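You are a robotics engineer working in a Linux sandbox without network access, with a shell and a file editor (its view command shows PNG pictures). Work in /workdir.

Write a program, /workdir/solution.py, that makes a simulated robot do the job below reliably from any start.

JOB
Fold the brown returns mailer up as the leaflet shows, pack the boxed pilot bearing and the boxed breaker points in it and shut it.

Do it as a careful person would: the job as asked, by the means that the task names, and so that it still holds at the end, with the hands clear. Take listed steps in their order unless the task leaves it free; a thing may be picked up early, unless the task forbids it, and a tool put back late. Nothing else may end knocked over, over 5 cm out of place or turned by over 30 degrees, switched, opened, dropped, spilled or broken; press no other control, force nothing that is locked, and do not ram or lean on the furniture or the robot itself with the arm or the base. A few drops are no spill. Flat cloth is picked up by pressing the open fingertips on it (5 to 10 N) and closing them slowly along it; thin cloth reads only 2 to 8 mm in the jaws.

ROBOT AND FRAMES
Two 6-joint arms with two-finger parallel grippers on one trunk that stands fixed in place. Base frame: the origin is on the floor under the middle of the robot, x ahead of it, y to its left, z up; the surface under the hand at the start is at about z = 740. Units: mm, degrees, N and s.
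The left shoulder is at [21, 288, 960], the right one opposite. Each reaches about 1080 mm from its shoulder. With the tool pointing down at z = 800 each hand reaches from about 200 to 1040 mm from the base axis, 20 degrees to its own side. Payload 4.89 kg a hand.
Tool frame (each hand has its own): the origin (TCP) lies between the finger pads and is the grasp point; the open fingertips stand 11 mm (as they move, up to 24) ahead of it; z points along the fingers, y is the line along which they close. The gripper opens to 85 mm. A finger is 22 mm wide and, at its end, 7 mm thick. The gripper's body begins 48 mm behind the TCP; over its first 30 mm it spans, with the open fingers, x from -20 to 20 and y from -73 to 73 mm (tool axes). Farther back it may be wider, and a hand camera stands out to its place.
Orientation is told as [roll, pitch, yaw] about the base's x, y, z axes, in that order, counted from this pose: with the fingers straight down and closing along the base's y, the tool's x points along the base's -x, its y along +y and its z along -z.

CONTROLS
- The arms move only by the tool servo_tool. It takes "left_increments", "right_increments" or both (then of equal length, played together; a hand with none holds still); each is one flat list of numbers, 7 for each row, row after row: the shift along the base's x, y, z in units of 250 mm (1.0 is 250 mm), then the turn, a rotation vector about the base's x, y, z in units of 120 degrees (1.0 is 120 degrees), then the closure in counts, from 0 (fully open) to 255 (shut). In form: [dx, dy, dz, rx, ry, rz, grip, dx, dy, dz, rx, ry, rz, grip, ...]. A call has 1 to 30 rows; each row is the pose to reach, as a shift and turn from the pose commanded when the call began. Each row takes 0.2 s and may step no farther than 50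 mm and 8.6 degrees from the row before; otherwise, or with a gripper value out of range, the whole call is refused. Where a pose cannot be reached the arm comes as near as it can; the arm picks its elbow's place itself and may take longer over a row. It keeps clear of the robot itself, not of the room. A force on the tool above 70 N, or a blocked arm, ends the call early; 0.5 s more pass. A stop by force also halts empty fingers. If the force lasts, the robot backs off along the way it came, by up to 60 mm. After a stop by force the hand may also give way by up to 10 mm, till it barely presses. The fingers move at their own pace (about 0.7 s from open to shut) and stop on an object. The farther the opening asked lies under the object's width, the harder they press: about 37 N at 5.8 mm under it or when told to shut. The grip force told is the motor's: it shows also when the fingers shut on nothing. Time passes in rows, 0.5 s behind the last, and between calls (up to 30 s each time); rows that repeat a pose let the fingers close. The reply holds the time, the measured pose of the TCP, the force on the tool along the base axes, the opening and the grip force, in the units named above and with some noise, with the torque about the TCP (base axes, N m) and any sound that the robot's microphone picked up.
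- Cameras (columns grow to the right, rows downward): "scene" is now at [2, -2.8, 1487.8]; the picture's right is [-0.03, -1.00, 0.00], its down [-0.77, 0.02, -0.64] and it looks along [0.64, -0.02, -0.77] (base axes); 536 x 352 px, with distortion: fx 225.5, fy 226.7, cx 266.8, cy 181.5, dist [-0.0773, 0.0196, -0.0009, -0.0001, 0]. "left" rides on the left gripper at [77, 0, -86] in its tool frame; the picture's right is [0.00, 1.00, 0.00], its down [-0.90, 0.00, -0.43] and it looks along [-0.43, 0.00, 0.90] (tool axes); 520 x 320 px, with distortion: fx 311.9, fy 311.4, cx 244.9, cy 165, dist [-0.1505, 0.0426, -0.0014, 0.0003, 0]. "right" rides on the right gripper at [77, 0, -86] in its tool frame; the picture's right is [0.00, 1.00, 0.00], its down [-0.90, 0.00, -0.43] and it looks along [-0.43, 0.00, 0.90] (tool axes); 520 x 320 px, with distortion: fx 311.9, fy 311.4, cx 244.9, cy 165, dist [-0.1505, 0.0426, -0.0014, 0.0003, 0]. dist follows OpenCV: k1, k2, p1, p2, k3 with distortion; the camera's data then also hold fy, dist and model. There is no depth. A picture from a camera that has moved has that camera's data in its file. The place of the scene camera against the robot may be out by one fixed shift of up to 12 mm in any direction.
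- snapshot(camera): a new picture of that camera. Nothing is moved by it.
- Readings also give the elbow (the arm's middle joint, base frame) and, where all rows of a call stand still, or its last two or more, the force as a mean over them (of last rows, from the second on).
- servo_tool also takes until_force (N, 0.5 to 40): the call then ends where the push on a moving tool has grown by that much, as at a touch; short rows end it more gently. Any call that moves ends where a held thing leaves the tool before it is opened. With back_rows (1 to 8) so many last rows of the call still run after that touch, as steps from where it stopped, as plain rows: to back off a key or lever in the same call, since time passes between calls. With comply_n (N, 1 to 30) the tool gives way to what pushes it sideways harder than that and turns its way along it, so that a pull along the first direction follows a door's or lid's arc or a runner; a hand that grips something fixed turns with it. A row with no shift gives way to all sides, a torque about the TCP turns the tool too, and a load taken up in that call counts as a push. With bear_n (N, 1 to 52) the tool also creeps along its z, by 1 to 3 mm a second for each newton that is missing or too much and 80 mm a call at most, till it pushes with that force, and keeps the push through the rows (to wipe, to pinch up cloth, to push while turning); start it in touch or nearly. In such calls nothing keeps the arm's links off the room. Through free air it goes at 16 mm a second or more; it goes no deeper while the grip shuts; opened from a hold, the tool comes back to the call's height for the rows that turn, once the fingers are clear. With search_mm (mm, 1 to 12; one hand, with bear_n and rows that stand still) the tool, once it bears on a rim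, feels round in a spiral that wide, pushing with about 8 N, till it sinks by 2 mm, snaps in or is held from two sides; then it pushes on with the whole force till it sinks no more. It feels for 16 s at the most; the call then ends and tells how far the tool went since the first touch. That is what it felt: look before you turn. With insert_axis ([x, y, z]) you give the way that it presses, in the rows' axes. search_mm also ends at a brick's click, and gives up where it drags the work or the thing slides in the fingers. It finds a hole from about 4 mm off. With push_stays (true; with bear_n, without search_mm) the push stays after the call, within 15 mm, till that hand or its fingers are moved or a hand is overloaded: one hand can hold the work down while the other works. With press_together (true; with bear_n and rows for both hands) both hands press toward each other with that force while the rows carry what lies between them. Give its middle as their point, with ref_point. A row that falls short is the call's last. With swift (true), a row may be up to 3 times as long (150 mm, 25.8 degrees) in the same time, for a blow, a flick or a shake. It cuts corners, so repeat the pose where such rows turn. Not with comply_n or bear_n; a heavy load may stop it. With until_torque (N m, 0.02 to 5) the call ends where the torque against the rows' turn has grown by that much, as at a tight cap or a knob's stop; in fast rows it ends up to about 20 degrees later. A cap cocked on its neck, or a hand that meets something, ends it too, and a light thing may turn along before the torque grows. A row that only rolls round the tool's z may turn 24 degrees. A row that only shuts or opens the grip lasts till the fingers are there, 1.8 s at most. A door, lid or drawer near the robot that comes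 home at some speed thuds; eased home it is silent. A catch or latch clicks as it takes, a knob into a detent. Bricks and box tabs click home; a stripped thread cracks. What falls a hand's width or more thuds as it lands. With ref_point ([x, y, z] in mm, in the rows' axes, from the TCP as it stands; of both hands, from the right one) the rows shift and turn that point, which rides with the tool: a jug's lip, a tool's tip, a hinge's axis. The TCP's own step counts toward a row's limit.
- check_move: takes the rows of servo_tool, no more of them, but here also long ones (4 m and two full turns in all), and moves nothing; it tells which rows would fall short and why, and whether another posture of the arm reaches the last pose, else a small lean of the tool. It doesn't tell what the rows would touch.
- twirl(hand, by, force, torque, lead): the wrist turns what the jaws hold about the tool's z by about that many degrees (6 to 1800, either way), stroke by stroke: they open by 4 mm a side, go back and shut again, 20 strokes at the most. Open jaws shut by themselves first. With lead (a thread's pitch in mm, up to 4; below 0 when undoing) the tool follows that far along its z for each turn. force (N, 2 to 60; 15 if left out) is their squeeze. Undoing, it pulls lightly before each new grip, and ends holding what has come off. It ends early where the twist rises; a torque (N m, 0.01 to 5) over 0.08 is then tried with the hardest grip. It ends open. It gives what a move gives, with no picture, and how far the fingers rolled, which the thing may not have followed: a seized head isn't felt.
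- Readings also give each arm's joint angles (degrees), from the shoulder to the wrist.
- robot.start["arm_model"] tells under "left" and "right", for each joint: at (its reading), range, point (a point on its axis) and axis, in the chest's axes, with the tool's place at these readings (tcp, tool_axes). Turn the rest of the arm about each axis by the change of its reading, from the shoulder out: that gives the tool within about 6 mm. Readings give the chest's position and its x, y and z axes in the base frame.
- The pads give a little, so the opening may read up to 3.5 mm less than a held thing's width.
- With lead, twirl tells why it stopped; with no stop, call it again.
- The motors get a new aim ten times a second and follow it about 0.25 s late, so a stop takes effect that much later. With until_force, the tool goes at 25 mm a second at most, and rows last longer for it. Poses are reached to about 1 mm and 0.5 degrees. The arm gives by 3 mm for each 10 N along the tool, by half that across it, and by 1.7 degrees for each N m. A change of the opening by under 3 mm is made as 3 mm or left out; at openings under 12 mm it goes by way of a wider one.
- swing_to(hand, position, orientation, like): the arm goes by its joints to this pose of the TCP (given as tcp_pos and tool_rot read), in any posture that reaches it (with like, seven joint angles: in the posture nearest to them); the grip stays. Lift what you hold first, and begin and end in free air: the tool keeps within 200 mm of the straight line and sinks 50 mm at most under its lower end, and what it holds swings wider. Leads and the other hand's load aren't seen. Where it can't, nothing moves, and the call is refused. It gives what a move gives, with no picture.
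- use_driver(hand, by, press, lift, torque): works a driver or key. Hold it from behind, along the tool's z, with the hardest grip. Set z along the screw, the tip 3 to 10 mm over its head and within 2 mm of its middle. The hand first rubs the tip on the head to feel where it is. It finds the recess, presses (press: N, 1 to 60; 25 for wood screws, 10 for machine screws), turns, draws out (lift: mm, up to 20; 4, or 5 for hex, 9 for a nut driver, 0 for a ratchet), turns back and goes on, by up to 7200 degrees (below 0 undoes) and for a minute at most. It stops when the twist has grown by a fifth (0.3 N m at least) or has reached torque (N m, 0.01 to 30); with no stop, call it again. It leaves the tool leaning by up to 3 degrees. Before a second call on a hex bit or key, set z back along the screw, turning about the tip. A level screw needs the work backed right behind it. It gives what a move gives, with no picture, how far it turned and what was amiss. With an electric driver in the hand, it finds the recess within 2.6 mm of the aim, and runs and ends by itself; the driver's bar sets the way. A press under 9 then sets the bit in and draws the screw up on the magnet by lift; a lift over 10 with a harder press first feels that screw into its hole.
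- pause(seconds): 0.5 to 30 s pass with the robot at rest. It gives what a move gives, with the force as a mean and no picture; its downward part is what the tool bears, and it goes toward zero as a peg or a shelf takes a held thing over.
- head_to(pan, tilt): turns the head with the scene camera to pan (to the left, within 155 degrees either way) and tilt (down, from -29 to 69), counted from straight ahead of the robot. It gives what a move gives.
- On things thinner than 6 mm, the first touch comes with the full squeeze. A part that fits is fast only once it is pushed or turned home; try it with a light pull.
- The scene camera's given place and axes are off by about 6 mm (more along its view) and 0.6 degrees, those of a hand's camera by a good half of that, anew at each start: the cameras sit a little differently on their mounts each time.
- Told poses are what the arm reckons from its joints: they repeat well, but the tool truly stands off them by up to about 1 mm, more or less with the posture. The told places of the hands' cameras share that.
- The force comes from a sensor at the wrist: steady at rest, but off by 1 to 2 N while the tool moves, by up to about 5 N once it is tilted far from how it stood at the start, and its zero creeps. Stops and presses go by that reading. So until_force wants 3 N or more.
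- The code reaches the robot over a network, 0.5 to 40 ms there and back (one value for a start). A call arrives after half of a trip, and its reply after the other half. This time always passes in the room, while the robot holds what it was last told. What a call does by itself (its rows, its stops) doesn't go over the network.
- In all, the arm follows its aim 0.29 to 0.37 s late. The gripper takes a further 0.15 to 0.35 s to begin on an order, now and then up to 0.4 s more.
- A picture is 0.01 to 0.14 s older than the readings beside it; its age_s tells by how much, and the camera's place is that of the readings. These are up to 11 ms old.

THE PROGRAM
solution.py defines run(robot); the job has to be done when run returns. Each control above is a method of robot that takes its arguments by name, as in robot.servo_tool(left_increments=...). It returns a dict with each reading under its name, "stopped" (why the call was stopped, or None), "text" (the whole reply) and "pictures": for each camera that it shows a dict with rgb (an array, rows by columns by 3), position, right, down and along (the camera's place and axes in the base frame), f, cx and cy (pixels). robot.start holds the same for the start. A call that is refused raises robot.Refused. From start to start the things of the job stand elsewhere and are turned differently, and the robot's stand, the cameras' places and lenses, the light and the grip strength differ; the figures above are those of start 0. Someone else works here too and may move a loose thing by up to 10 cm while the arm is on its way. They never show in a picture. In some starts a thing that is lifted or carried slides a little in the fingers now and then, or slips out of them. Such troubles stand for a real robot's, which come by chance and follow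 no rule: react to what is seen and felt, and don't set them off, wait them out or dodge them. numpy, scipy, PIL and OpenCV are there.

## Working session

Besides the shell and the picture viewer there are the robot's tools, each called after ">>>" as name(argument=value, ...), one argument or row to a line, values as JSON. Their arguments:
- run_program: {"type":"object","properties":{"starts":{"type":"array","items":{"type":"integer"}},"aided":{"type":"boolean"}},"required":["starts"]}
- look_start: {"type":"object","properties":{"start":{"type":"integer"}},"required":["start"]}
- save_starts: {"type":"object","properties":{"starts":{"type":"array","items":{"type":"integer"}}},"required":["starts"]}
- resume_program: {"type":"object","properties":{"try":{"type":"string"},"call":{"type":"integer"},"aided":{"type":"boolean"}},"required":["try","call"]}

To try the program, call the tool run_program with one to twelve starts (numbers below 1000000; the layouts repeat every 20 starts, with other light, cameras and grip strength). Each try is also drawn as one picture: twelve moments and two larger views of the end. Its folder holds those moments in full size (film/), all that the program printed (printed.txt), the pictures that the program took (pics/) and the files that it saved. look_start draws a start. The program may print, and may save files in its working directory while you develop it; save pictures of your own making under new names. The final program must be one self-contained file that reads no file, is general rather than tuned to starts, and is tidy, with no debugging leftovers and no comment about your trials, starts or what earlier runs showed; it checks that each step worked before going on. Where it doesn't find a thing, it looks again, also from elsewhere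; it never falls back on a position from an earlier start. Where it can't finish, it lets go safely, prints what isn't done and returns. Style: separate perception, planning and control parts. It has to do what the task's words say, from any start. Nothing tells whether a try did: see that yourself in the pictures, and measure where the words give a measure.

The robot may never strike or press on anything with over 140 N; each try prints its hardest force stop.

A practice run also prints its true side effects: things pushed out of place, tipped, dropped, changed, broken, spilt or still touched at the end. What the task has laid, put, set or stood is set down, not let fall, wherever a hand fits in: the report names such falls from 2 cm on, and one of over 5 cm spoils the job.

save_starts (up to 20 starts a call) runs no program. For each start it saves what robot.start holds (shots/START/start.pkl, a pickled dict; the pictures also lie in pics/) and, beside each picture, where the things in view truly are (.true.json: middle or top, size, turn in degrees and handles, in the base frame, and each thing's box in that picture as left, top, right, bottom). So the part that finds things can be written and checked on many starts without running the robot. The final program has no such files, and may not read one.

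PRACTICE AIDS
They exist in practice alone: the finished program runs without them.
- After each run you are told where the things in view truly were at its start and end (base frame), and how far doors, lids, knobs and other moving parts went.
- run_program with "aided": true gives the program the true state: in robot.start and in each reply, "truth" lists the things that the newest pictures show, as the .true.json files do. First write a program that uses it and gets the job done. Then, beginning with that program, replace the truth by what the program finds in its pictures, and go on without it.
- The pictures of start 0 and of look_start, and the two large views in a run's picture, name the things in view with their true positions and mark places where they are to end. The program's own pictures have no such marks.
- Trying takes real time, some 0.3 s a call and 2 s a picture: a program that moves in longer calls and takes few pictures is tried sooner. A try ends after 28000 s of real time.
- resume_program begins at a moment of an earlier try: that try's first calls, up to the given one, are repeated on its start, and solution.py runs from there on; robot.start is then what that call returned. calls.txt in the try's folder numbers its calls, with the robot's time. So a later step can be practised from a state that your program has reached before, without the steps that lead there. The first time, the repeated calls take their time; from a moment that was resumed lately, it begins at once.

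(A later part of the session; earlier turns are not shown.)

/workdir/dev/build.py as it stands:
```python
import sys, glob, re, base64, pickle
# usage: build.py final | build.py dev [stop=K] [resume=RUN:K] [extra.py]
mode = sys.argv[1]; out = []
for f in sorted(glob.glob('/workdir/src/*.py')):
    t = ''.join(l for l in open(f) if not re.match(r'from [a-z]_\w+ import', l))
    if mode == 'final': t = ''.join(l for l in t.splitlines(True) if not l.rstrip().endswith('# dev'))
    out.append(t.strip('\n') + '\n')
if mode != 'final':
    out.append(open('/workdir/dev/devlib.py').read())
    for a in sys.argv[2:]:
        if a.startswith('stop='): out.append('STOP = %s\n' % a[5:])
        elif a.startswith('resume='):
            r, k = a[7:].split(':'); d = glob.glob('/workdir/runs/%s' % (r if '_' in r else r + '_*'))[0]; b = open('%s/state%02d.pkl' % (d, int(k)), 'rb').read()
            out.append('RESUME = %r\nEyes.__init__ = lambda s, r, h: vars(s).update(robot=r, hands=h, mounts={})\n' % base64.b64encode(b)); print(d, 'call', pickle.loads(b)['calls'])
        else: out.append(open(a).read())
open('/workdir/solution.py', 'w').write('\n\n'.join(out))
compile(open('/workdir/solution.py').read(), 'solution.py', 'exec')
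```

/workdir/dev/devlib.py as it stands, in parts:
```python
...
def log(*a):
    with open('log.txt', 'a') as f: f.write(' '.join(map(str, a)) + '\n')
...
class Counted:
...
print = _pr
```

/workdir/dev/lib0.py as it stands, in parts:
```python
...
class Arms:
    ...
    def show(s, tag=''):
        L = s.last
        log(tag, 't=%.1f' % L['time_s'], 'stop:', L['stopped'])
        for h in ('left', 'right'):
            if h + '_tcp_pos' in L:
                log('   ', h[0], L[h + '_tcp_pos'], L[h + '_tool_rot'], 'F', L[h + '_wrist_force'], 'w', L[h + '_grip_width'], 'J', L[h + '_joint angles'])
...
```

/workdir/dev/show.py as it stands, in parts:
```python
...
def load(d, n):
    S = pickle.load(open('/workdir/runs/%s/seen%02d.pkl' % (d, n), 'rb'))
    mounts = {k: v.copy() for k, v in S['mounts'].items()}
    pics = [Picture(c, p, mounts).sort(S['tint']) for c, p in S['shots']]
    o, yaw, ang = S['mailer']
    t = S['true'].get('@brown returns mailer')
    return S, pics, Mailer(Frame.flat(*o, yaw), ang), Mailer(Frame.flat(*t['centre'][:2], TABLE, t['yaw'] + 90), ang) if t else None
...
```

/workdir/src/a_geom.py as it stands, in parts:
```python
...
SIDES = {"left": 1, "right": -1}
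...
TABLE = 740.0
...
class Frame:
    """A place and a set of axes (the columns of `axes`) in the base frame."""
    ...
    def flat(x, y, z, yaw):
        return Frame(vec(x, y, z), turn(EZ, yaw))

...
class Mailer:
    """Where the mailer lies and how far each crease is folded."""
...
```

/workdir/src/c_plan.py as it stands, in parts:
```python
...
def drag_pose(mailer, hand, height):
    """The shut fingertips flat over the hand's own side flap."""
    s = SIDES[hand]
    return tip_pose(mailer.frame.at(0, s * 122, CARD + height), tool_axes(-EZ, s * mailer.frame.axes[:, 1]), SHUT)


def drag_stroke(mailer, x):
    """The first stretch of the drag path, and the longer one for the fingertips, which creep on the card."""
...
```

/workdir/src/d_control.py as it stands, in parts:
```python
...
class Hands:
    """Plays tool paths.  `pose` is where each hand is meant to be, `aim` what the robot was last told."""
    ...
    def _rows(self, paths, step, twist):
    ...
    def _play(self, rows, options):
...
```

>>> run_program(
  starts=[102,103,104,105,106,107],
  aided=true,
)

```text
start 102: the program ran to its end; ended at 502 s after 302 calls; force stops 0; side effects: none; picture: runs/056_start102/film.png
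truly, at the start (base frame, mm): brown returns mailer middle [512.0, -37.0, 741.0], turned -109.0 degrees; boxed pilot bearing middle [618.0, 335.0, 749.0], turned 164.0 degrees; brown returns mailer inside top [515.0, -38.0, 743.0], turned -109.0 degrees; boxed breaker points middle [566.0, -342.0, 749.0], turned -112.0 degrees; brown returns mailer left inner wall middle [573.0, 142.0, 741.0], turned to -0.0 degrees (shut 90.0, open 0.0); brown returns mailer left wall top middle [562.0, 110.0, 741.0], turned to -0.0 degrees (shut 90.0, open 0.0); brown returns mailer left outer wall middle [550.0, 77.0, 741.0], turned to -0.0 degrees (shut 90.0, open 0.0); brown returns mailer left front ear middle [469.0, 91.0, 741.0], turned to -0.0 degrees (shut 90.0, open 0.0); brown returns mailer left back ear middle [624.0, 39.0, 741.0], turned to 0.0 degrees (shut 90.0, open 0.0); brown returns mailer right lid wing middle [635.0, -185.0, 741.0], turned to 0.0 degrees (shut 90.0, open 0.0); brown returns mailer left lid wing middle [700.0, 5.0, 741.0], turned to 0.0 degrees (shut 90.0, open 0.0); brown returns mailer right back ear middle [554.0, -165.0, 741.0], turned to 0.0 degrees (shut 90.0, open 0.0); brown returns mailer tuck flap middle [741.0, -115.0, 741.0], turned to -0.0 degrees (shut 90.0, open 0.0); brown returns mailer front wall middle [433.0, -10.0, 741.0], turned to 0.0 degrees (shut 90.0, open 0.0); brown returns mailer right inner wall middle [451.0, -215.0, 741.0], turned to -0.0 degrees (shut 90.0, open 0.0); brown returns mailer back wall middle [590.0, -64.0, 741.0], turned to -0.0 degrees (shut 90.0, open 0.0)
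truly, at the end (base frame, mm): brown returns mailer left wall top middle [562.0, 92.0, 804.0], turned to 92.2 degrees (shut 90.0, open 0.0); brown returns mailer right wall top middle [567.0, -78.0, 804.0], turned to 93.6 degrees (shut 90.0, open 0.0); brown returns mailer left lid wing middle [564.0, 84.0, 779.0], turned to 89.0 degrees (shut 90.0, open 0.0); brown returns mailer right lid wing middle [569.0, -70.0, 779.0], turned to 89.0 degrees (shut 90.0, open 0.0); brown returns mailer left outer wall middle [562.0, 95.0, 773.0], turned to 89.6 degrees (shut 90.0, open 0.0); brown returns mailer right outer wall middle [568.0, -82.0, 773.0], turned to 89.6 degrees (shut 90.0, open 0.0); brown returns mailer left inner wall middle [562.0, 88.0, 774.0], turned to 87.1 degrees (shut 90.0, open 0.0); brown returns mailer right inner wall middle [567.0, -74.0, 773.0], turned to 85.7 degrees (shut 90.0, open 0.0); brown returns mailer lid middle [565.0, 7.0, 802.0], turned to 91.5 degrees (shut 90.0, open 0.0); brown returns mailer back wall middle [616.0, 9.0, 773.0], turned to 91.2 degrees (shut 90.0, open 0.0); brown returns mailer front wall middle [513.0, 5.0, 773.0], turned to 89.2 degrees (shut 90.0, open 0.0); mailer leaflet middle [967.0, -118.0, 873.0], turned -81.0 degrees
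truly, parts that move: brown returns mailer left inner wall turns from 90 (shut) to 0 (open) degrees: -0 at the start, -0 to 109.4 on the way, 87.1 at the end; brown returns mailer left wall top turns from 90 (shut) to 0 (open) degrees: -0 at the start, -0 to 98.1 on the way, 92.2 at the end; brown returns mailer left outer wall turns from 90 (shut) to 0 (open) degrees: -0 at the start, -0.1 to 90.4 on the way, 89.6 at the end; brown returns mailer left front ear turns from 90 (shut) to 0 (open) degrees: -0 at the start, -0 to 170.5 on the way, 89.4 at the end; brown returns mailer left back ear turns from 90 (shut) to 0 (open) degrees: 0 at the start, -52.1 to 159.6 on the way, 90 at the end; brown returns mailer right lid wing turns from 90 (shut) to 0 (open) degrees: 0 at the start, 0 to 167.3 on the way, 89 at the end; brown returns mailer left lid wing turns from 90 (shut) to 0 (open) degrees: 0 at the start, 0 to 170.1 on the way, 89 at the end; brown returns mailer right back ear turns from 90 (shut) to 0 (open) degrees: 0 at the start, -57.2 to 162.5 on the way, 89.4 at the end
Could not pack the boxed pilot bearing: the boxed pilot bearing was missed
The mailer is folded, packed and shut.

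start 103: the program ran to its end; ended at 62 s after 48 calls; force stops 0; side effects: none; picture: runs/056_start103/film.png
truly, at the start (base frame, mm): brown returns mailer middle [626.0, 154.0, 741.0], turned -73.0 degrees; boxed pilot bearing middle [664.0, 433.0, 749.0], turned -121.0 degrees; brown returns mailer inside top [630.0, 155.0, 743.0], turned -73.0 degrees; boxed breaker points middle [645.0, -235.0, 749.0], turned 106.0 degrees; brown returns mailer left inner wall middle [571.0, 334.0, 741.0], turned to -0.0 degrees (shut 90.0, open 0.0); brown returns mailer left wall top middle [581.0, 302.0, 741.0], turned to -0.0 degrees (shut 90.0, open 0.0); brown returns mailer left outer wall middle [591.0, 269.0, 741.0], turned to -0.0 degrees (shut 90.0, open 0.0); brown returns mailer left front ear middle [517.0, 233.0, 741.0], turned to -0.0 degrees (shut 90.0, open 0.0); brown returns mailer left back ear middle [673.0, 281.0, 741.0], turned to 0.0 degrees (shut 90.0, open 0.0); brown returns mailer left lid wing middle [754.0, 298.0, 741.0], turned to 0.0 degrees (shut 90.0, open 0.0); brown returns mailer front wall middle [547.0, 130.0, 741.0], turned to 0.0 degrees (shut 90.0, open 0.0); brown returns mailer back wall middle [706.0, 178.0, 741.0], turned to -0.0 degrees (shut 90.0, open 0.0); brown returns mailer right front ear middle [579.0, 27.0, 741.0], turned to -0.0 degrees (shut 90.0, open 0.0); brown returns mailer right inner wall middle [681.0, -27.0, 741.0], turned to -0.0 degrees (shut 90.0, open 0.0); brown returns mailer lid middle [783.0, 202.0, 741.0], turned to -0.0 degrees (shut 90.0, open 0.0); brown returns mailer right wall top middle [671.0, 6.0, 741.0], turned to -0.0 degrees (shut 90.0, open 0.0)
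truly, at the end (base frame, mm): brown returns mailer middle [626.0, 154.0, 741.0], turned -73.0 degrees; boxed pilot bearing middle [664.0, 433.0, 749.0], turned -121.0 degrees; brown returns mailer inside top [630.0, 155.0, 743.0], turned -73.0 degrees; boxed breaker points middle [679.0, -304.0, 749.0], turned 106.0 degrees; brown returns mailer left back ear middle [673.0, 281.0, 741.0], turned to 0.0 degrees (shut 90.0, open 0.0); brown returns mailer left outer wall middle [591.0, 269.0, 741.0], turned to -0.0 degrees (shut 90.0, open 0.0); brown returns mailer right inner wall middle [681.0, -27.0, 741.0], turned to -0.0 degrees (shut 90.0, open 0.0); brown returns mailer left wall top middle [581.0, 302.0, 741.0], turned to -0.0 degrees (shut 90.0, open 0.0); brown returns mailer left inner wall middle [571.0, 334.0, 741.0], turned to -0.0 degrees (shut 90.0, open 0.0); brown returns mailer right wall top middle [671.0, 6.0, 741.0], turned to -0.0 degrees (shut 90.0, open 0.0); brown returns mailer left lid wing middle [754.0, 298.0, 741.0], turned to 0.0 degrees (shut 90.0, open 0.0); brown returns mailer back wall middle [706.0, 178.0, 741.0], turned to -0.0 degrees (shut 90.0, open 0.0); brown returns mailer left front ear middle [517.0, 233.0, 741.0], turned to -0.0 degrees (shut 90.0, open 0.0); brown returns mailer right outer wall middle [661.0, 39.0, 741.0], turned to -0.0 degrees (shut 90.0, open 0.0); brown returns mailer right front ear middle [579.0, 27.0, 741.0], turned to -0.0 degrees (shut 90.0, open 0.0); brown returns mailer lid middle [783.0, 202.0, 741.0], turned to -0.0 degrees (shut 90.0, open 0.0)
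truly, parts that move: brown returns mailer left inner wall turns from 90 (shut) to 0 (open) degrees: -0 at the start, -0 to -0 on the way, -0 at the end; brown returns mailer left wall top turns from 90 (shut) to 0 (open) degrees: -0 at the start, -0 to -0 on the way, -0 at the end; brown returns mailer left outer wall turns from 90 (shut) to 0 (open) degrees: -0 at the start, -0 to -0 on the way, -0 at the end; brown returns mailer left front ear turns from 90 (shut) to 0 (open) degrees: -0 at the start, -0 to -0 on the way, -0 at the end; brown returns mailer left back ear turns from 90 (shut) to 0 (open) degrees: 0 at the start, 0 to 0 on the way, 0 at the end; brown returns mailer left lid wing turns from 90 (shut) to 0 (open) degrees: 0 at the start, 0 to 0 on the way, 0 at the end; brown returns mailer front wall turns from 90 (shut) to 0 (open) degrees: 0 at the start, 0 to 0 on the way, 0 at the end; brown returns mailer back wall turns from 90 (shut) to 0 (open) degrees: -0 at the start, -0 to -0 on the way, -0 at the end
Could not raise the front wall: a move was cut short (pose not reached)
The left hand was held up: a move was cut short (pose not reached)
The right hand was held up: a move was cut short (pose not reached)
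Could not raise the front wall: a move was cut short (pose not reached)
The left hand was held up: a move was cut short (pose not reached)
The right hand was held up: a move was cut short (pose not reached)
Could not raise the front wall: a move was cut short (pose not reached)
The left hand was held up: a move was cut short (pose not reached)
The right hand was held up: a move was cut short (pose not reached)
Could not raise the front wall: a move was cut short (pose not reached)
The left hand was held up: a move was cut short (pose not reached)
The right hand was held up: a move was cut short (pose not reached)
The left hand was held up: a move was cut short (pose not reached)
The right hand was held up: a move was cut short (pose not reached)
Not done: raise the front wall; raise the back wall; fold the left ears in; fold the right ears in; roll the right side in; roll the left side in; pack the boxed breaker points; pack the boxed pilot bearing; fold the right wing in; fold the left wing in; tuck the lid in

start 104: the program ran to its end; ended at 499 s after 294 calls; force stops 1, the hardest at 70 N; side effects: none; picture: runs/056_start104/film.png
truly, at the start (base frame, mm): brown returns mailer middle [509.0, 32.0, 741.0], turned -74.0 degrees; boxed pilot bearing middle [605.0, 362.0, 749.0], turned 39.0 degrees; brown returns mailer inside top [513.0, 33.0, 743.0], turned -74.0 degrees; boxed breaker points middle [637.0, -256.0, 749.0], turned 147.0 degrees; brown returns mailer left back ear middle [558.0, 158.0, 741.0], turned to 0.0 degrees (shut 90.0, open 0.0); brown returns mailer right inner wall middle [562.0, -150.0, 741.0], turned to -0.0 degrees (shut 90.0, open 0.0); brown returns mailer left inner wall middle [457.0, 213.0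, 741.0], turned to -0.0 degrees (shut 90.0, open 0.0); brown returns mailer left lid wing middle [639.0, 174.0, 741.0], turned to 0.0 degrees (shut 90.0, open 0.0); brown returns mailer left wall top middle [466.0, 181.0, 741.0], turned to -0.0 degrees (shut 90.0, open 0.0); brown returns mailer left outer wall middle [476.0, 147.0, 741.0], turned to -0.0 degrees (shut 90.0, open 0.0); brown returns mailer right wall top middle [552.0, -117.0, 741.0], turned to -0.0 degrees (shut 90.0, open 0.0); brown returns mailer right outer wall middle [542.0, -83.0, 741.0], turned to -0.0 degrees (shut 90.0, open 0.0); brown returns mailer right front ear middle [461.0, -94.0, 741.0], turned to -0.0 degrees (shut 90.0, open 0.0); brown returns mailer back wall middle [589.0, 55.0, 741.0], turned to -0.0 degrees (shut 90.0, open 0.0); brown returns mailer lid middle [667.0, 78.0, 741.0], turned to -0.0 degrees (shut 90.0, open 0.0); brown returns mailer right back ear middle [617.0, -49.0, 741.0], turned to 0.0 degrees (shut 90.0, open 0.0)
truly, at the end (base frame, mm): brown returns mailer left wall top middle [566.0, 92.0, 804.0], turned to 92.6 degrees (shut 90.0, open 0.0); brown returns mailer right wall top middle [575.0, -78.0, 804.0], turned to 93.4 degrees (shut 90.0, open 0.0); brown returns mailer left lid wing middle [568.0, 84.0, 779.0], turned to 89.0 degrees (shut 90.0, open 0.0); brown returns mailer right lid wing middle [576.0, -71.0, 779.0], turned to 89.0 degrees (shut 90.0, open 0.0); brown returns mailer right outer wall middle [575.0, -82.0, 773.0], turned to 89.6 degrees (shut 90.0, open 0.0); brown returns mailer left outer wall middle [566.0, 95.0, 773.0], turned to 89.6 degrees (shut 90.0, open 0.0); brown returns mailer left inner wall middle [567.0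, 88.0, 774.0], turned to 86.8 degrees (shut 90.0, open 0.0); brown returns mailer right inner wall middle [575.0, -75.0, 773.0], turned to 85.9 degrees (shut 90.0, open 0.0); brown returns mailer lid middle [571.0, 7.0, 802.0], turned to 91.5 degrees (shut 90.0, open 0.0); brown returns mailer back wall middle [622.0, 9.0, 773.0], turned to 91.2 degrees (shut 90.0, open 0.0); brown returns mailer front wall middle [519.0, 4.0, 773.0], turned to 89.2 degrees (shut 90.0, open 0.0); mailer leaflet middle [970.0, -105.0, 873.0], turned -88.0 degrees
truly, parts that move: brown returns mailer left back ear turns from 90 (shut) to 0 (open) degrees: 0 at the start, -51.3 to 161.4 on the way, 89.5 at the end; brown returns mailer right inner wall turns from 90 (shut) to 0 (open) degrees: -0 at the start, -0.1 to 109.4 on the way, 85.9 at the end; brown returns mailer left inner wall turns from 90 (shut) to 0 (open) degrees: -0 at the start, -0 to 109.6 on the way, 86.8 at the end; brown returns mailer left lid wing turns from 90 (shut) to 0 (open) degrees: 0 at the start, 0 to 171.1 on the way, 89 at the end; brown returns mailer left wall top turns from 90 (shut) to 0 (open) degrees: -0 at the start, -0 to 98.2 on the way, 92.6 at the end; brown returns mailer left outer wall turns from 90 (shut) to 0 (open) degrees: -0 at the start, -0.1 to 90.4 on the way, 89.6 at the end; brown returns mailer right wall top turns from 90 (shut) to 0 (open) degrees: -0 at the start, -0 to 98.7 on the way, 93.4 at the end; brown returns mailer right outer wall turns from 90 (shut) to 0 (open) degrees: -0 at the start, -0.1 to 90.4 on the way, 89.6 at the end
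Could not raise the front wall: a move was cut short (stopped in row 7 (left hand): the force on the tool passed its limit at 70 N (the readings are from after the stop); the commanded pose is now the measured one)
The mailer is folded, packed and shut.

start 105: the program ran to its end; ended at 486 s after 280 calls; force stops 0; side effects: none; picture: runs/056_start105/film.png
truly, at the start (base frame, mm): brown returns mailer middle [611.0, -100.0, 741.0], turned -122.0 degrees; boxed pilot bearing middle [640.0, 268.0, 749.0], turned -99.0 degrees; brown returns mailer inside top [615.0, -102.0, 743.0], turned -122.0 degrees; boxed breaker points middle [733.0, -344.0, 749.0], turned -56.0 degrees; brown returns mailer right inner wall middle [512.0, -261.0, 741.0], turned to -0.0 degrees (shut 90.0, open 0.0); brown returns mailer right wall top middle [530.0, -232.0, 741.0], turned to -0.0 degrees (shut 90.0, open 0.0); brown returns mailer right outer wall middle [548.0, -202.0, 741.0], turned to -0.0 degrees (shut 90.0, open 0.0); brown returns mailer right back ear middle [624.0, -234.0, 741.0], turned to 0.0 degrees (shut 90.0, open 0.0); brown returns mailer left inner wall middle [711.0, 60.0, 741.0], turned to -0.0 degrees (shut 90.0, open 0.0); brown returns mailer right front ear middle [485.0, -149.0, 741.0], turned to -0.0 degrees (shut 90.0, open 0.0); brown returns mailer left wall top middle [693.0, 32.0, 741.0], turned to -0.0 degrees (shut 90.0, open 0.0); brown returns mailer left front ear middle [599.0, 34.0, 741.0], turned to -0.0 degrees (shut 90.0, open 0.0); brown returns mailer right lid wing middle [698.0, -272.0, 741.0], turned to 0.0 degrees (shut 90.0, open 0.0); brown returns mailer left outer wall middle [675.0,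 2.0, 741.0], turned to -0.0 degrees (shut 90.0, open 0.0); brown returns mailer back wall middle [682.0, -144.0, 741.0], turned to -0.0 degrees (shut 90.0, open 0.0); brown returns mailer left back ear middle [737.0, -52.0, 741.0], turned to 0.0 degrees (shut 90.0, open 0.0)
truly, at the end (base frame, mm): brown returns mailer left wall top middle [568.0, 92.0, 804.0], turned to 92.2 degrees (shut 90.0, open 0.0); brown returns mailer right wall top middle [573.0, -78.0, 804.0], turned to 93.4 degrees (shut 90.0, open 0.0); brown returns mailer left lid wing middle [570.0, 85.0, 779.0], turned to 89.0 degrees (shut 90.0, open 0.0); brown returns mailer right lid wing middle [574.0, -70.0, 779.0], turned to 89.0 degrees (shut 90.0, open 0.0); brown returns mailer left outer wall middle [568.0, 96.0, 773.0], turned to 89.6 degrees (shut 90.0, open 0.0); brown returns mailer right outer wall middle [573.0, -81.0, 773.0], turned to 89.6 degrees (shut 90.0, open 0.0); brown returns mailer left inner wall middle [568.0, 89.0, 774.0], turned to 87.1 degrees (shut 90.0, open 0.0); brown returns mailer right inner wall middle [572.0, -74.0, 773.0], turned to 86.0 degrees (shut 90.0, open 0.0); brown returns mailer lid middle [571.0, 7.0, 802.0], turned to 91.5 degrees (shut 90.0, open 0.0); brown returns mailer back wall middle [621.0, 9.0, 773.0], turned to 91.2 degrees (shut 90.0, open 0.0); brown returns mailer front wall middle [518.0, 6.0, 773.0], turned to 89.2 degrees (shut 90.0, open 0.0)
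truly, parts that move: brown returns mailer right inner wall turns from 90 (shut) to 0 (open) degrees: -0 at the start, -0 to 109 on the way, 86 at the end; brown returns mailer right wall top turns from 90 (shut) to 0 (open) degrees: -0 at the start, -0 to 99.3 on the way, 93.4 at the end; brown returns mailer right outer wall turns from 90 (shut) to 0 (open) degrees: -0 at the start, -0 to 90.4 on the way, 89.6 at the end; brown returns mailer right back ear turns from 90 (shut) to 0 (open) degrees: 0 at the start, -49.8 to 162 on the way, 89.4 at the end; brown returns mailer left inner wall turns from 90 (shut) to 0 (open) degrees: -0 at the start, -0 to 109 on the way, 87.1 at the end; brown returns mailer right front ear turns from 90 (shut) to 0 (open) degrees: -0 at the start, -0 to 170.3 on the way, 89.4 at the end; brown returns mailer left wall top turns from 90 (shut) to 0 (open) degrees: -0 at the start, -0 to 98.1 on the way, 92.2 at the end; brown returns mailer left front ear turns from 90 (shut) to 0 (open) degrees: -0 at the start, -0 to 172 on the way, 89.4 at the end
Could not fold the left ears in: the front wall was missed
The mailer is folded, packed and shut.

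start 106: the program ran to its end; ended at 467 s after 278 calls; force stops 0; side effects: none; picture: runs/056_start106/film.png
truly, at the start (base frame, mm): brown returns mailer middle [539.0, 37.0, 741.0], turned -76.0 degrees; boxed pilot bearing middle [644.0, 334.0, 749.0], turned -14.0 degrees; brown returns mailer inside top [543.0, 38.0, 743.0], turned -76.0 degrees; boxed breaker points middle [631.0, -385.0, 749.0], turned 153.0 degrees; brown returns mailer right inner wall middle [584.0, -146.0, 741.0], turned to -0.0 degrees (shut 90.0, open 0.0); brown returns mailer right wall top middle [576.0, -113.0, 741.0], turned to -0.0 degrees (shut 90.0, open 0.0); brown returns mailer right outer wall middle [568.0, -79.0, 741.0], turned to -0.0 degrees (shut 90.0, open 0.0); brown returns mailer right front ear middle [486.0, -87.0, 741.0], turned to -0.0 degrees (shut 90.0, open 0.0); brown returns mailer left inner wall middle [494.0, 221.0, 741.0], turned to -0.0 degrees (shut 90.0, open 0.0); brown returns mailer left wall top middle [502.0, 188.0, 741.0], turned to -0.0 degrees (shut 90.0, open 0.0); brown returns mailer left outer wall middle [511.0, 154.0, 741.0], turned to -0.0 degrees (shut 90.0, open 0.0); brown returns mailer left back ear middle [593.0, 161.0, 741.0], turned to 0.0 degrees (shut 90.0, open 0.0); brown returns mailer right back ear middle [644.0, -48.0, 741.0], turned to 0.0 degrees (shut 90.0, open 0.0); brown returns mailer left front ear middle [435.0, 122.0, 741.0], turned to -0.0 degrees (shut 90.0, open 0.0); brown returns mailer front wall middle [459.0, 18.0, 741.0], turned to 0.0 degrees (shut 90.0, open 0.0); brown returns mailer left lid wing middle [675.0, 174.0, 741.0], turned to 0.0 degrees (shut 90.0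, open 0.0)
truly, at the end (base frame, mm): brown returns mailer left wall top middle [578.0, 86.0, 804.0], turned to 92.0 degrees (shut 90.0, open 0.0); brown returns mailer right wall top middle [569.0, -84.0, 804.0], turned to 92.2 degrees (shut 90.0, open 0.0); brown returns mailer left lid wing middle [579.0, 78.0, 779.0], turned to 89.0 degrees (shut 90.0, open 0.0); brown returns mailer right lid wing middle [571.0, -76.0, 779.0], turned to 89.0 degrees (shut 90.0, open 0.0); brown returns mailer left outer wall middle [578.0, 90.0, 773.0], turned to 89.6 degrees (shut 90.0, open 0.0); brown returns mailer right outer wall middle [569.0, -87.0, 773.0], turned to 89.6 degrees (shut 90.0, open 0.0); brown returns mailer left inner wall middle [578.0, 83.0, 774.0], turned to 87.3 degrees (shut 90.0, open 0.0); brown returns mailer right inner wall middle [570.0, -80.0, 774.0], turned to 87.1 degrees (shut 90.0, open 0.0); brown returns mailer lid middle [574.0, 1.0, 802.0], turned to 91.5 degrees (shut 90.0, open 0.0); brown returns mailer back wall middle [624.0, -1.0, 773.0], turned to 91.1 degrees (shut 90.0, open 0.0); brown returns mailer front wall middle [522.0, 4.0, 773.0], turned to 89.2 degrees (shut 90.0, open 0.0); mailer leaflet middle [962.0, 19.0, 873.0], turned -84.0 degrees
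truly, parts that move: brown returns mailer right inner wall turns from 90 (shut) to 0 (open) degrees: -0 at the start, -0.2 to 108.5 on the way, 87.1 at the end; brown returns mailer right wall top turns from 90 (shut) to 0 (open) degrees: -0 at the start, -0 to 98.2 on the way, 92.2 at the end; brown returns mailer right outer wall turns from 90 (shut) to 0 (open) degrees: -0 at the start, -0.1 to 90.4 on the way, 89.6 at the end; brown returns mailer right front ear turns from 90 (shut) to 0 (open) degrees: -0 at the start, -0 to 172 on the way, 89.4 at the end; brown returns mailer left inner wall turns from 90 (shut) to 0 (open) degrees: -0 at the start, -0 to 109 on the way, 87.3 at the end; brown returns mailer left wall top turns from 90 (shut) to 0 (open) degrees: -0 at the start, -0 to 98.3 on the way, 92 at the end; brown returns mailer left outer wall turns from 90 (shut) to 0 (open) degrees: -0 at the start, -0 to 90.4 on the way, 89.6 at the end; brown returns mailer left back ear turns from 90 (shut) to 0 (open) degrees: 0 at the start, -49.9 to 166.1 on the way, 89.8 at the end
The mailer is folded, packed and shut.

start 107: the program ran to its end; ended at 440 s after 267 calls; force stops 0; side effects: none; picture: runs/056_start107/film.png
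truly, at the start (base frame, mm): brown returns mailer middle [607.0, 46.0, 741.0], turned -78.0 degrees; boxed pilot bearing middle [665.0, 317.0, 749.0], turned 128.0 degrees; brown returns mailer inside top [611.0, 47.0, 743.0], turned -78.0 degrees; boxed breaker points middle [635.0, -292.0, 749.0], turned -62.0 degrees; brown returns mailer right inner wall middle [645.0, -138.0, 741.0], turned to -0.0 degrees (shut 90.0, open 0.0); brown returns mailer right wall top middle [638.0, -105.0, 741.0], turned to -0.0 degrees (shut 90.0, open 0.0); brown returns mailer right outer wall middle [631.0, -71.0, 741.0], turned to -0.0 degrees (shut 90.0, open 0.0); brown returns mailer right front ear middle [549.0, -75.0, 741.0], turned to -0.0 degrees (shut 90.0, open 0.0); brown returns mailer right back ear middle [708.0, -42.0, 741.0], turned to 0.0 degrees (shut 90.0, open 0.0); brown returns mailer right lid wing middle [788.0, -18.0, 741.0], turned to 0.0 degrees (shut 90.0, open 0.0); brown returns mailer left inner wall middle [568.0, 231.0, 741.0], turned to -0.0 degrees (shut 90.0, open 0.0); brown returns mailer left wall top middle [575.0, 198.0, 741.0], turned to -0.0 degrees (shut 90.0, open 0.0); brown returns mailer front wall middle [526.0, 30.0, 741.0], turned to 0.0 degrees (shut 90.0, open 0.0); brown returns mailer left outer wall middle [582.0, 164.0, 741.0], turned to -0.0 degrees (shut 90.0, open 0.0); brown returns mailer left back ear middle [665.0, 168.0, 741.0], turned to 0.0 degrees (shut 90.0, open 0.0); brown returns mailer left front ear middle [505.0, 135.0, 741.0], turned to -0.0 degrees (shut 90.0, open 0.0)
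truly, at the end (base frame, mm): brown returns mailer left wall top middle [569.0, 88.0, 804.0], turned to 92.3 degrees (shut 90.0, open 0.0); brown returns mailer right wall top middle [576.0, -83.0, 804.0], turned to 93.0 degrees (shut 90.0, open 0.0); brown returns mailer left lid wing middle [571.0, 80.0, 779.0], turned to 89.0 degrees (shut 90.0, open 0.0); brown returns mailer right lid wing middle [577.0, -75.0, 779.0], turned to 89.0 degrees (shut 90.0, open 0.0); brown returns mailer left outer wall middle [569.0, 91.0, 773.0], turned to 89.6 degrees (shut 90.0, open 0.0); brown returns mailer left inner wall middle [569.0, 84.0, 774.0], turned to 87.0 degrees (shut 90.0, open 0.0); brown returns mailer right outer wall middle [576.0, -86.0, 773.0], turned to 89.6 degrees (shut 90.0, open 0.0); brown returns mailer right inner wall middle [576.0, -79.0, 773.0], turned to 86.3 degrees (shut 90.0, open 0.0); brown returns mailer lid middle [573.0, 2.0, 802.0], turned to 91.5 degrees (shut 90.0, open 0.0); brown returns mailer back wall middle [623.0, 5.0, 773.0], turned to 91.2 degrees (shut 90.0, open 0.0); brown returns mailer front wall middle [521.0, 0.0, 773.0], turned to 89.2 degrees (shut 90.0, open 0.0)
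truly, parts that move: brown returns mailer right inner wall turns from 90 (shut) to 0 (open) degrees: -0 at the start, -0.1 to 108.5 on the way, 86.3 at the end; brown returns mailer right wall top turns from 90 (shut) to 0 (open) degrees: -0 at the start, -0 to 98.5 on the way, 93 at the end; brown returns mailer right outer wall turns from 90 (shut) to 0 (open) degrees: -0 at the start, -0.1 to 90.4 on the way, 89.6 at the end; brown returns mailer right front ear turns from 90 (shut) to 0 (open) degrees: -0 at the start, -0 to 167.7 on the way, 89.4 at the end; brown returns mailer right back ear turns from 90 (shut) to 0 (open) degrees: 0 at the start, -51.9 to 162 on the way, 89.4 at the end; brown returns mailer right lid wing turns from 90 (shut) to 0 (open) degrees: 0 at the start, 0 to 165.6 on the way, 89 at the end; brown returns mailer left inner wall turns from 90 (shut) to 0 (open) degrees: -0 at the start, -0 to 109.1 on the way, 87 at the end; brown returns mailer left wall top turns from 90 (shut) to 0 (open) degrees: -0 at the start, -0 to 98.4 on the way, 92.3 at the end
The mailer is folded, packed and shut.
```

```bash
cd /workdir
echo 103; sed -n '/== 2/,$p' runs/056_start103/log.txt | head -12 | cut -c1-330; echo 104; sed -n '/== 2/,/== 3/p' runs/056_start104/log.txt | cut -c1-170; echo 105;  sed -n '/== 3/,/== 5/p' runs/056_start105/log.txt | grep -v share | cut -c1-170 | head -24; echo 102; sed -n '/== 9/,/== 10/p' runs/056_start102/log.txt | grep -v share| cut -c1-150
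```

```text
103
== 2 raise the front wall (call 21)
  !! None ['left', 'right'] ['right hand out of reach, approached as far as the arm can: row 12 (row 12: joint 6 at its end (1 is at the shoulder); short by 11.0 mm and 5.0 degrees)']
PRINT Could not raise the front wall: a move was cut short (pose not reached)
  TROUBLE a move was cut short (pose not reached) t32 L[1,0,0] w40.3 R[1,0,0] w24.0 | 626 154 741 y17 t0
  !! None ['left'] []
PRINT The left hand was held up: a move was cut short (pose not reached)
  !! None ['right'] ['right hand out of reach, approached as far as the arm can: row 1 (row 1: joint 6 at its end (1 is at the shoulder); short by 9.0 mm and 8.0 degrees)']
PRINT The right hand was held up: a move was cut short (pose not reached)
      share 0.97 [(216, 5), (182, 7), (73, 2)]
  seen2 t0 627 153 y16.9 err +0.5 -0.9 -0.1
  !! None ['left', 'right'] ['right hand out of reach, approached as far as the arm can: row 1 (row 1: joint 6 at its end (1 is at the shoulder); short by 19.0 mm and 8.0 degrees)']
PRINT Could not raise the front wall: a move was cut short (pose not reached)
104
== 2 raise the front wall (call 34)
      share 0.91 [(157, 31), (94, 2), (88, 1)]
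  seen2 t0 509 32 y16.5 err +0.4 -0.2 +0.5
  pressed   t54 L[-2,2,15] w0.0 R[-4,-2,17] w0.0 | 509 32 741 y16 t0
      share 0.89 [(125, 29), (57, 0), (65, 1)]
  seen3 t0 510 31 y16.5 err +0.6 -0.6 +0.5
  !! stopped in row 7 (left hand): the force on the tool passed its limit at 70 N (the readings are from after the stop); the commanded pose is now the measured one ['lef
PRINT Could not raise the front wall: a move was cut short (stopped in row 7 (left hand): the force on the tool passed its limit at 70 N (the readings are from after the 
  TROUBLE a move was cut short (stopped in row 7 (left hand): the force on the tool passed its limit at 70 N (the readings are from after the stop); the commanded pose is
      share 0.95 [(200, 10), (194, 14), (224, 6)]
  seen4 t0 511 30 y9.5 err -0.7 -0.1 +0.5
      share 0.92 [(164, 27), (111, 2), (93, 1)]
  seen5 t0 512 30 y9.5 err -0.3 +0.0 +0.5
  pressed   t74 L[-3,2,17] w0.0 R[-4,-3,17] w0.0 | 512 30 741 y9 t0
      share 0.89 [(148, 29), (69, 1), (62, 3)]
  seen6 t0 512 30 y9.5 err -0.0 -0.3 +0.5
  dragged   t78 L[-6,4,16] w0.0 R[-7,3,16] w0.0 | 556 4 741 y1 t0
      share 0.96 [(182, 14), (114, 2), (89, 0)]
  seen7 t0 557 3 y1.6 err -0.2 -0.9 +0.6
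      share 0.83 [(109, 31), (57, 2)]
  seen8 t0 558 4 y1.6 err +0.6 -0.1 +0.6
  bite -0.1 t89 L[-2,1,30] w86.1 R[-14,-3,5] w62.4 | 558 4 741 y2 t0
  bite -0.1 t89 L[-2,1,30] w86.1 R[-14,-3,5] w62.4 | 558 4 741 y2 t0
  bite -0.1 t89 L[-2,1,30] w86.1 R[-14,-3,5] w62.4 | 558 4 741 y2 t0
  lifted    t93 L[5,1,29] w86.1 R[-14,-2,0] w61.9 front=69 | 560 4 741 y2 t0
  holding   t102 L[0,2,31] w86.1 R[3,0,2] w3.1 front=47 | 560 4 741 y2 t0
== 3 raise the back wall (call 83)
105
== 3 raise the back wall (call 51)
  seen6 t0 543 -0 y-0.1 err -1.1 +1.7 -0.1
  bite 1.7  t81 L[2,7,0] w62.1 R[0,-4,6] w3.2 front=79 | 543 -5 741 y-1 t0
  bite 0.9  t83 L[3,8,0] w62.1 R[0,-5,6] w3.2 | 543 -5 741 y-1 t0
  bite 0.9  t83 L[3,8,0] w62.1 R[0,-5,6] w3.2 | 543 -5 741 y-1 t0
  lifted    t86 L[-1,2,3] w62.1 R[-1,-5,7] w3.2 Lbe=72 | 543 -5 741 y-2 t0
  ear grip  t94 L[0,-3,5] w3.2 R[1,-1,5] w3.2 Lbe=59 | 543 -3 741 y0 t0
  wall up   t98 L[-1,0,0] w3.2 R[1,0,4] w3.2 back=94 Lbe=0 | 542 -2 742 y0 t1
  over      t120 L[-4,-4,10] w3.5 R[0,0,-1] w85.3 back=154 front=43 Lbe=-49 Louter=5 Rbe=-50 | 526 0 749 y-5 t5
  seen7 t0 540 -2 y1.0 err -0.7 +2.1 +0.0 back=94/92 front=43/43 Lbe=-10/-9 lid=-2/1 Rbe=-26/-26
== 4 fold the left ears in (call 79)
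      scan front 40 101
  seen8 t0 540 -2 y1.0 err -0.7 +2.1 +0.0 back=94/92 front=81/43 Lbe=-10/-9 lid=-2/1 Rbe=-26/-26
PRINT Could not fold the left ears in: the front wall was missed
  TROUBLE the front wall was missed t138 L[-1,0,0] w85.3 R[1,1,-1] w0.0 back=92 Lbe=-9 Louter=0 Rbe=-26 | 541 -4 741 y1 t0
  seen9 t0 540 -2 y1.0 err -0.7 +2.2 +0.0 back=94/92 front=82/43 Lbe=-10/-9 lid=-2/1 Rbe=-26/-26
      scan front 40 1516
  seen10 t0 540 -2 y1.0 err -0.7 +2.0 +0.0 back=94/92 front=44/43 Lbe=-10/-9 lid=-2/1 Rbe=-26/-26
  holding   t154 L[-1,0,0] w85.3 R[1,-1,1] w3.2 back=89 front=55 | 542 -3 741 y1 t0
  seen11 t0 570 1 y0.1 err -1.4 +3.0 +0.1 back=90/88 Lbe=-9/-9 lid=-1/1 Rbe=-26/-26
  back ear  t167 L[-4,0,1] w0.0 R[1,0,0] w2.7 back=82 front=74 Lbe=158 | 572 -2 741 y-1 t0
  front ear t177 L[2,2,2] w0.0 R[-1,-3,2] w3.2 Lbe=85 Lfe=172 | 571 -2 741 y0 t0
  seen12 t0 570 1 y0.3 err -1.0 +2.9 +0.3 back=90/91 lid=0/0 Rbe=-12/-26
      scan left back ear 20 -647
102
== 9 pack the boxed pilot bearing (call 199)
  seen17 t0 567 2 y1.3 err +0.7 +0.7 +0.3 lid=-2/-1
  blue by scene 680 335 y73  err -2.2 +0.7 -1
  blue by left 680 335 y-16  err -2.4 +1.0 -0
  picked    t354 L[0,0,0] w0.0 R[0,0,-1] w84.8 | 566 1 741 y1 t0
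PRINT Could not pack the boxed pilot bearing: the boxed pilot bearing was missed
  TROUBLE the boxed pilot bearing was missed t354 L[0,0,0] w0.0 R[0,0,-1] w84.8 | 566 1 741 y1 t0
  seen18 t0 567 1 y1.2 err +0.8 +0.4 +0.2 lid=-1/-1
  seen19 t0 567 2 y1.2 err +0.6 +0.7 +0.2 lid=-2/-1
  blue by scene 749 388 y-6  err -1.3 -2.6 +10
  blue by left 748 392 y-16  err -2.0 +1.0 +0
  blue by left 747 392 y-16  err -3.4 +1.3 +0
  picked    t373 L[0,0,0] w52.0 R[1,0,-1] w85.2 | 566 1 741 y1 t0
  seen20 t0 567 0 y1.0 err +1.3 -0.7 -0.0 lid=-1/-1
  down      t383 L[-1,1,0] w52.0 R[0,-1,-2] w85.2 | 567 1 742 y1 t0
  seen21 t0 567 3 y1.1 err -0.0 +1.5 +0.1 lid=-1/-2
  blue by left 569 -22 y91  err -0.6 +0.6 -0
== 10 fold the right wing in (call 244)
```

```bash
cd /workdir && grep "passed its limit" runs/056_start104/log.txt | head -1 | cut -c150-600; grep TROUBLE runs/056_start104/log.txt | cut -c170-300; python3 - <<'E'
import pickle
s=pickle.load(open('shots/104/start.pkl','rb'))
for h in ('left','right'): print(h,[(round(j['at']),j['range']) for j in s['arm_model'][h]['joints']] if 'joints' in s['arm_model'][h] else s['arm_model'][h].keys())
E
python3 dev/show.py 056_start105 8 0 1 2
```

```text
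he measured one ['left', 'right'] []
s now the measured one) t56 L[-1,2,3] w0.0 R[0,-1,1] w0.0 | 512 30 741 y10 t0
left dict_keys(['at', 'range', 'point', 'axis', 'slides', 'tcp', 'tool_axes'])
right dict_keys(['at', 'range', 'point', 'axis', 'slides', 'tcp', 'tool_axes'])
```

View /tmp/show.png

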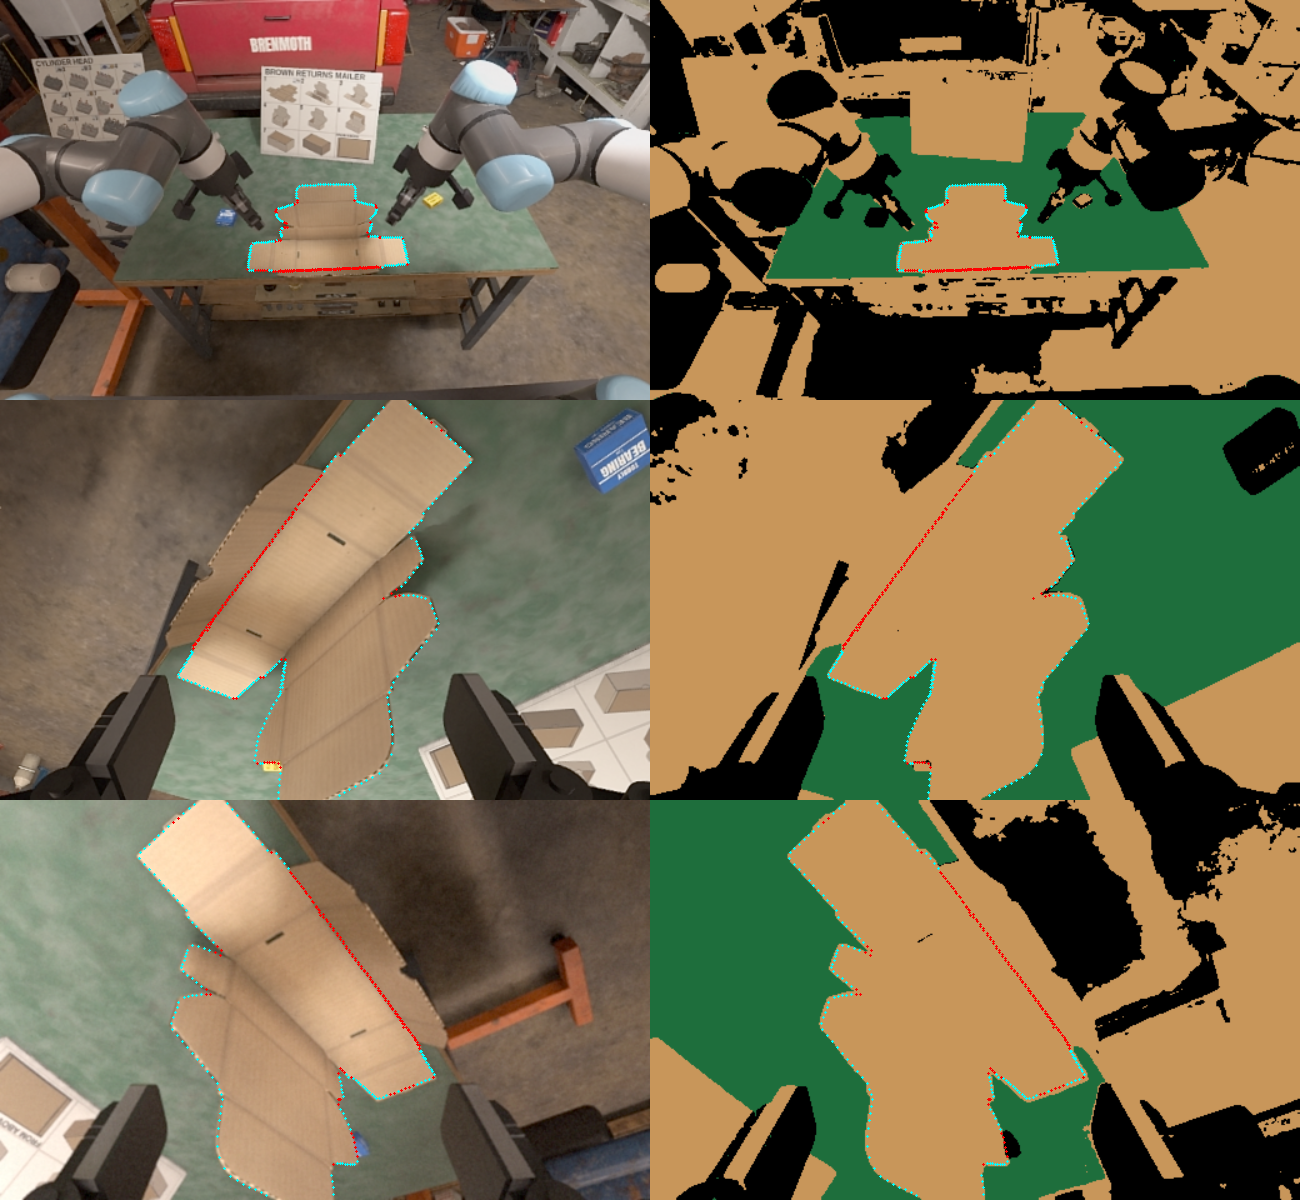

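```bash
cd /workdir && sed -n 33,48p runs/056_start104/calls.txt | cut -c1-250; python3 - <<'E'
import pickle
s=pickle.load(open('shots/104/start.pkl','rb'))
for h in ('left','right'): print(h,s['arm_model'][h]['at'],s['arm_model'][h]['range'])
E
cat > dev/x3.py <<'E'
def run(robot):
    robot = Counted(robot); H = Hands(robot)
    m = Mailer(Frame.flat(509.3, 31.8, TABLE, 16.5)); H.pose = {h: drag_pose(m, h, -7) for h in SIDES}; H.aim = dict(H.pose)
    _, stroke = drag_stroke(m, 560)
    rows = H._rows({h: [drag_pose(k, h, -7) for k in stroke] for h in SIDES}, 14, 8)
    log(len(rows), [r['left'].position.round().tolist() for r in rows])
    stopped = H._play(rows, {})
    log(H.reading['text'])
E
python3 dev/build.py dev dev/x3.py
```

```text
33 46.4 s servo_tool
34 46.4 s snapshot
35 51.0 s servo_tool
36 51.0 s snapshot
37 51.1 s snapshot
38 51.2 s snapshot
39 52.4 s servo_tool
40 53.9 s servo_tool
41 54.0 s snapshot
42 54.0 s snapshot
43 54.1 s snapshot
44 56.1 s servo_tool
45 58.2 s servo_tool
46 60.0 s servo_tool
47 61.8 s servo_tool
48 64.0 s servo_tool
left [2.29, 5.93, 0.0, 105.48, 111.43, 89.97, 2.23] [[-170.0, 170.0], [-95.0, 112.0], [0.0, 0.0], [2.0, 164.0], [-66.0, 273.0], [-170.0, 170.0], [-175.0, 175.0]]
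right [2.35, 9.18, 0.0, 101.81, 111.02, 90.04, 2.43] [[-170.0, 170.0], [-95.0, 112.0], [0.0, 0.0], [2.0, 164.0], [-66.0, 273.0], [-170.0, 170.0], [-175.0, 175.0]]
```

>>> resume_program(
  try="056_start104",
  call=43,
  aided=true,
)

```text
start 104: the program ran to its end; ended at 57 s after 1 calls; force stops 0; side effects: return box right side is still touched; return box left side is still touched; picture: runs/057_start104/film.png
truly, at the start (base frame, mm): brown returns mailer middle [509.0, 32.0, 741.0], turned -74.0 degrees; boxed pilot bearing middle [605.0, 362.0, 749.0], turned 39.0 degrees; brown returns mailer inside top [513.0, 33.0, 743.0], turned -74.0 degrees; boxed breaker points middle [637.0, -256.0, 749.0], turned 147.0 degrees; brown returns mailer left back ear middle [558.0, 158.0, 741.0], turned to 0.0 degrees (shut 90.0, open 0.0); brown returns mailer right inner wall middle [562.0, -150.0, 741.0], turned to -0.0 degrees (shut 90.0, open 0.0); brown returns mailer left inner wall middle [457.0, 213.0, 741.0], turned to -0.0 degrees (shut 90.0, open 0.0); brown returns mailer left lid wing middle [639.0, 174.0, 741.0], turned to 0.0 degrees (shut 90.0, open 0.0); brown returns mailer left wall top middle [466.0, 181.0, 741.0], turned to -0.0 degrees (shut 90.0, open 0.0); brown returns mailer left outer wall middle [476.0, 147.0, 741.0], turned to -0.0 degrees (shut 90.0, open 0.0); brown returns mailer right wall top middle [552.0, -117.0, 741.0], turned to -0.0 degrees (shut 90.0, open 0.0); brown returns mailer right outer wall middle [542.0, -83.0, 741.0], turned to -0.0 degrees (shut 90.0, open 0.0); brown returns mailer right front ear middle [461.0, -94.0, 741.0], turned to -0.0 degrees (shut 90.0, open 0.0);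 brown returns mailer back wall middle [589.0, 55.0, 741.0], turned to -0.0 degrees (shut 90.0, open 0.0); brown returns mailer lid middle [667.0, 78.0, 741.0], turned to -0.0 degrees (shut 90.0, open 0.0); brown returns mailer right back ear middle [617.0, -49.0, 741.0], turned to 0.0 degrees (shut 90.0, open 0.0)
truly, at the end (base frame, mm): brown returns mailer middle [555.0, 4.0, 741.0], turned -87.0 degrees; boxed pilot bearing middle [621.0, 429.0, 749.0], turned 39.0 degrees; brown returns mailer inside top [559.0, 4.0, 743.0], turned -87.0 degrees; brown returns mailer right outer wall middle [562.0, -116.0, 741.0], turned to -0.1 degrees (shut 90.0, open 0.0); brown returns mailer left outer wall middle [548.0, 124.0, 741.0], turned to -0.0 degrees (shut 90.0, open 0.0); brown returns mailer right wall top middle [564.0, -150.0, 741.0], turned to 1.0 degrees (shut 90.0, open 0.0); brown returns mailer left wall top middle [546.0, 159.0, 741.0], turned to 0.8 degrees (shut 90.0, open 0.0); brown returns mailer left back ear middle [631.0, 116.0, 742.0], turned to 0.2 degrees (shut 90.0, open 0.0); brown returns mailer right inner wall middle [566.0, -184.0, 742.0], turned to -0.0 degrees (shut 90.0, open 0.0); brown returns mailer left inner wall middle [545.0, 193.0, 742.0], turned to -0.0 degrees (shut 90.0, open 0.0); brown returns mailer right front ear middle [480.0, -108.0, 742.0], turned to 0.1 degrees (shut 90.0, open 0.0); brown returns mailer right back ear middle [643.0, -99.0, 742.0], turned to 0.1 degrees (shut 90.0, open 0.0); brown returns mailer left front ear middle [468.0, 107.0, 742.0], turned to 0.2 degrees (shut 90.0, open 0.0); brown returns mailer back wall middle [638.0, 9.0, 741.0], turned to 0.0 degrees (shut 90.0, open 0.0); brown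 returns mailer left lid wing middle [714.0, 113.0, 742.0], turned to 0.0 degrees (shut 90.0, open 0.0); brown returns mailer front wall middle [473.0, -1.0, 742.0], turned to 0.1 degrees (shut 90.0, open 0.0)
truly, parts that move: brown returns mailer left back ear turns from 90 (shut) to 0 (open) degrees: 0 at the start, 0 to 0.2 on the way, 0.2 at the end; brown returns mailer right inner wall turns from 90 (shut) to 0 (open) degrees: -0 at the start, -0 to -0 on the way, -0 at the end; brown returns mailer left inner wall turns from 90 (shut) to 0 (open) degrees: -0 at the start, -0 to -0 on the way, -0 at the end; brown returns mailer left lid wing turns from 90 (shut) to 0 (open) degrees: 0 at the start, 0 to 0 on the way, 0 at the end; brown returns mailer left wall top turns from 90 (shut) to 0 (open) degrees: -0 at the start, -0 to 0.8 on the way, 0.8 at the end; brown returns mailer left outer wall turns from 90 (shut) to 0 (open) degrees: -0 at the start, -0 to -0 on the way, -0 at the end; brown returns mailer right wall top turns from 90 (shut) to 0 (open) degrees: -0 at the start, -0 to 1 on the way, 1 at the end; brown returns mailer right outer wall turns from 90 (shut) to 0 (open) degrees: -0 at the start, -0.1 to -0 on the way, -0.1 at the end
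```

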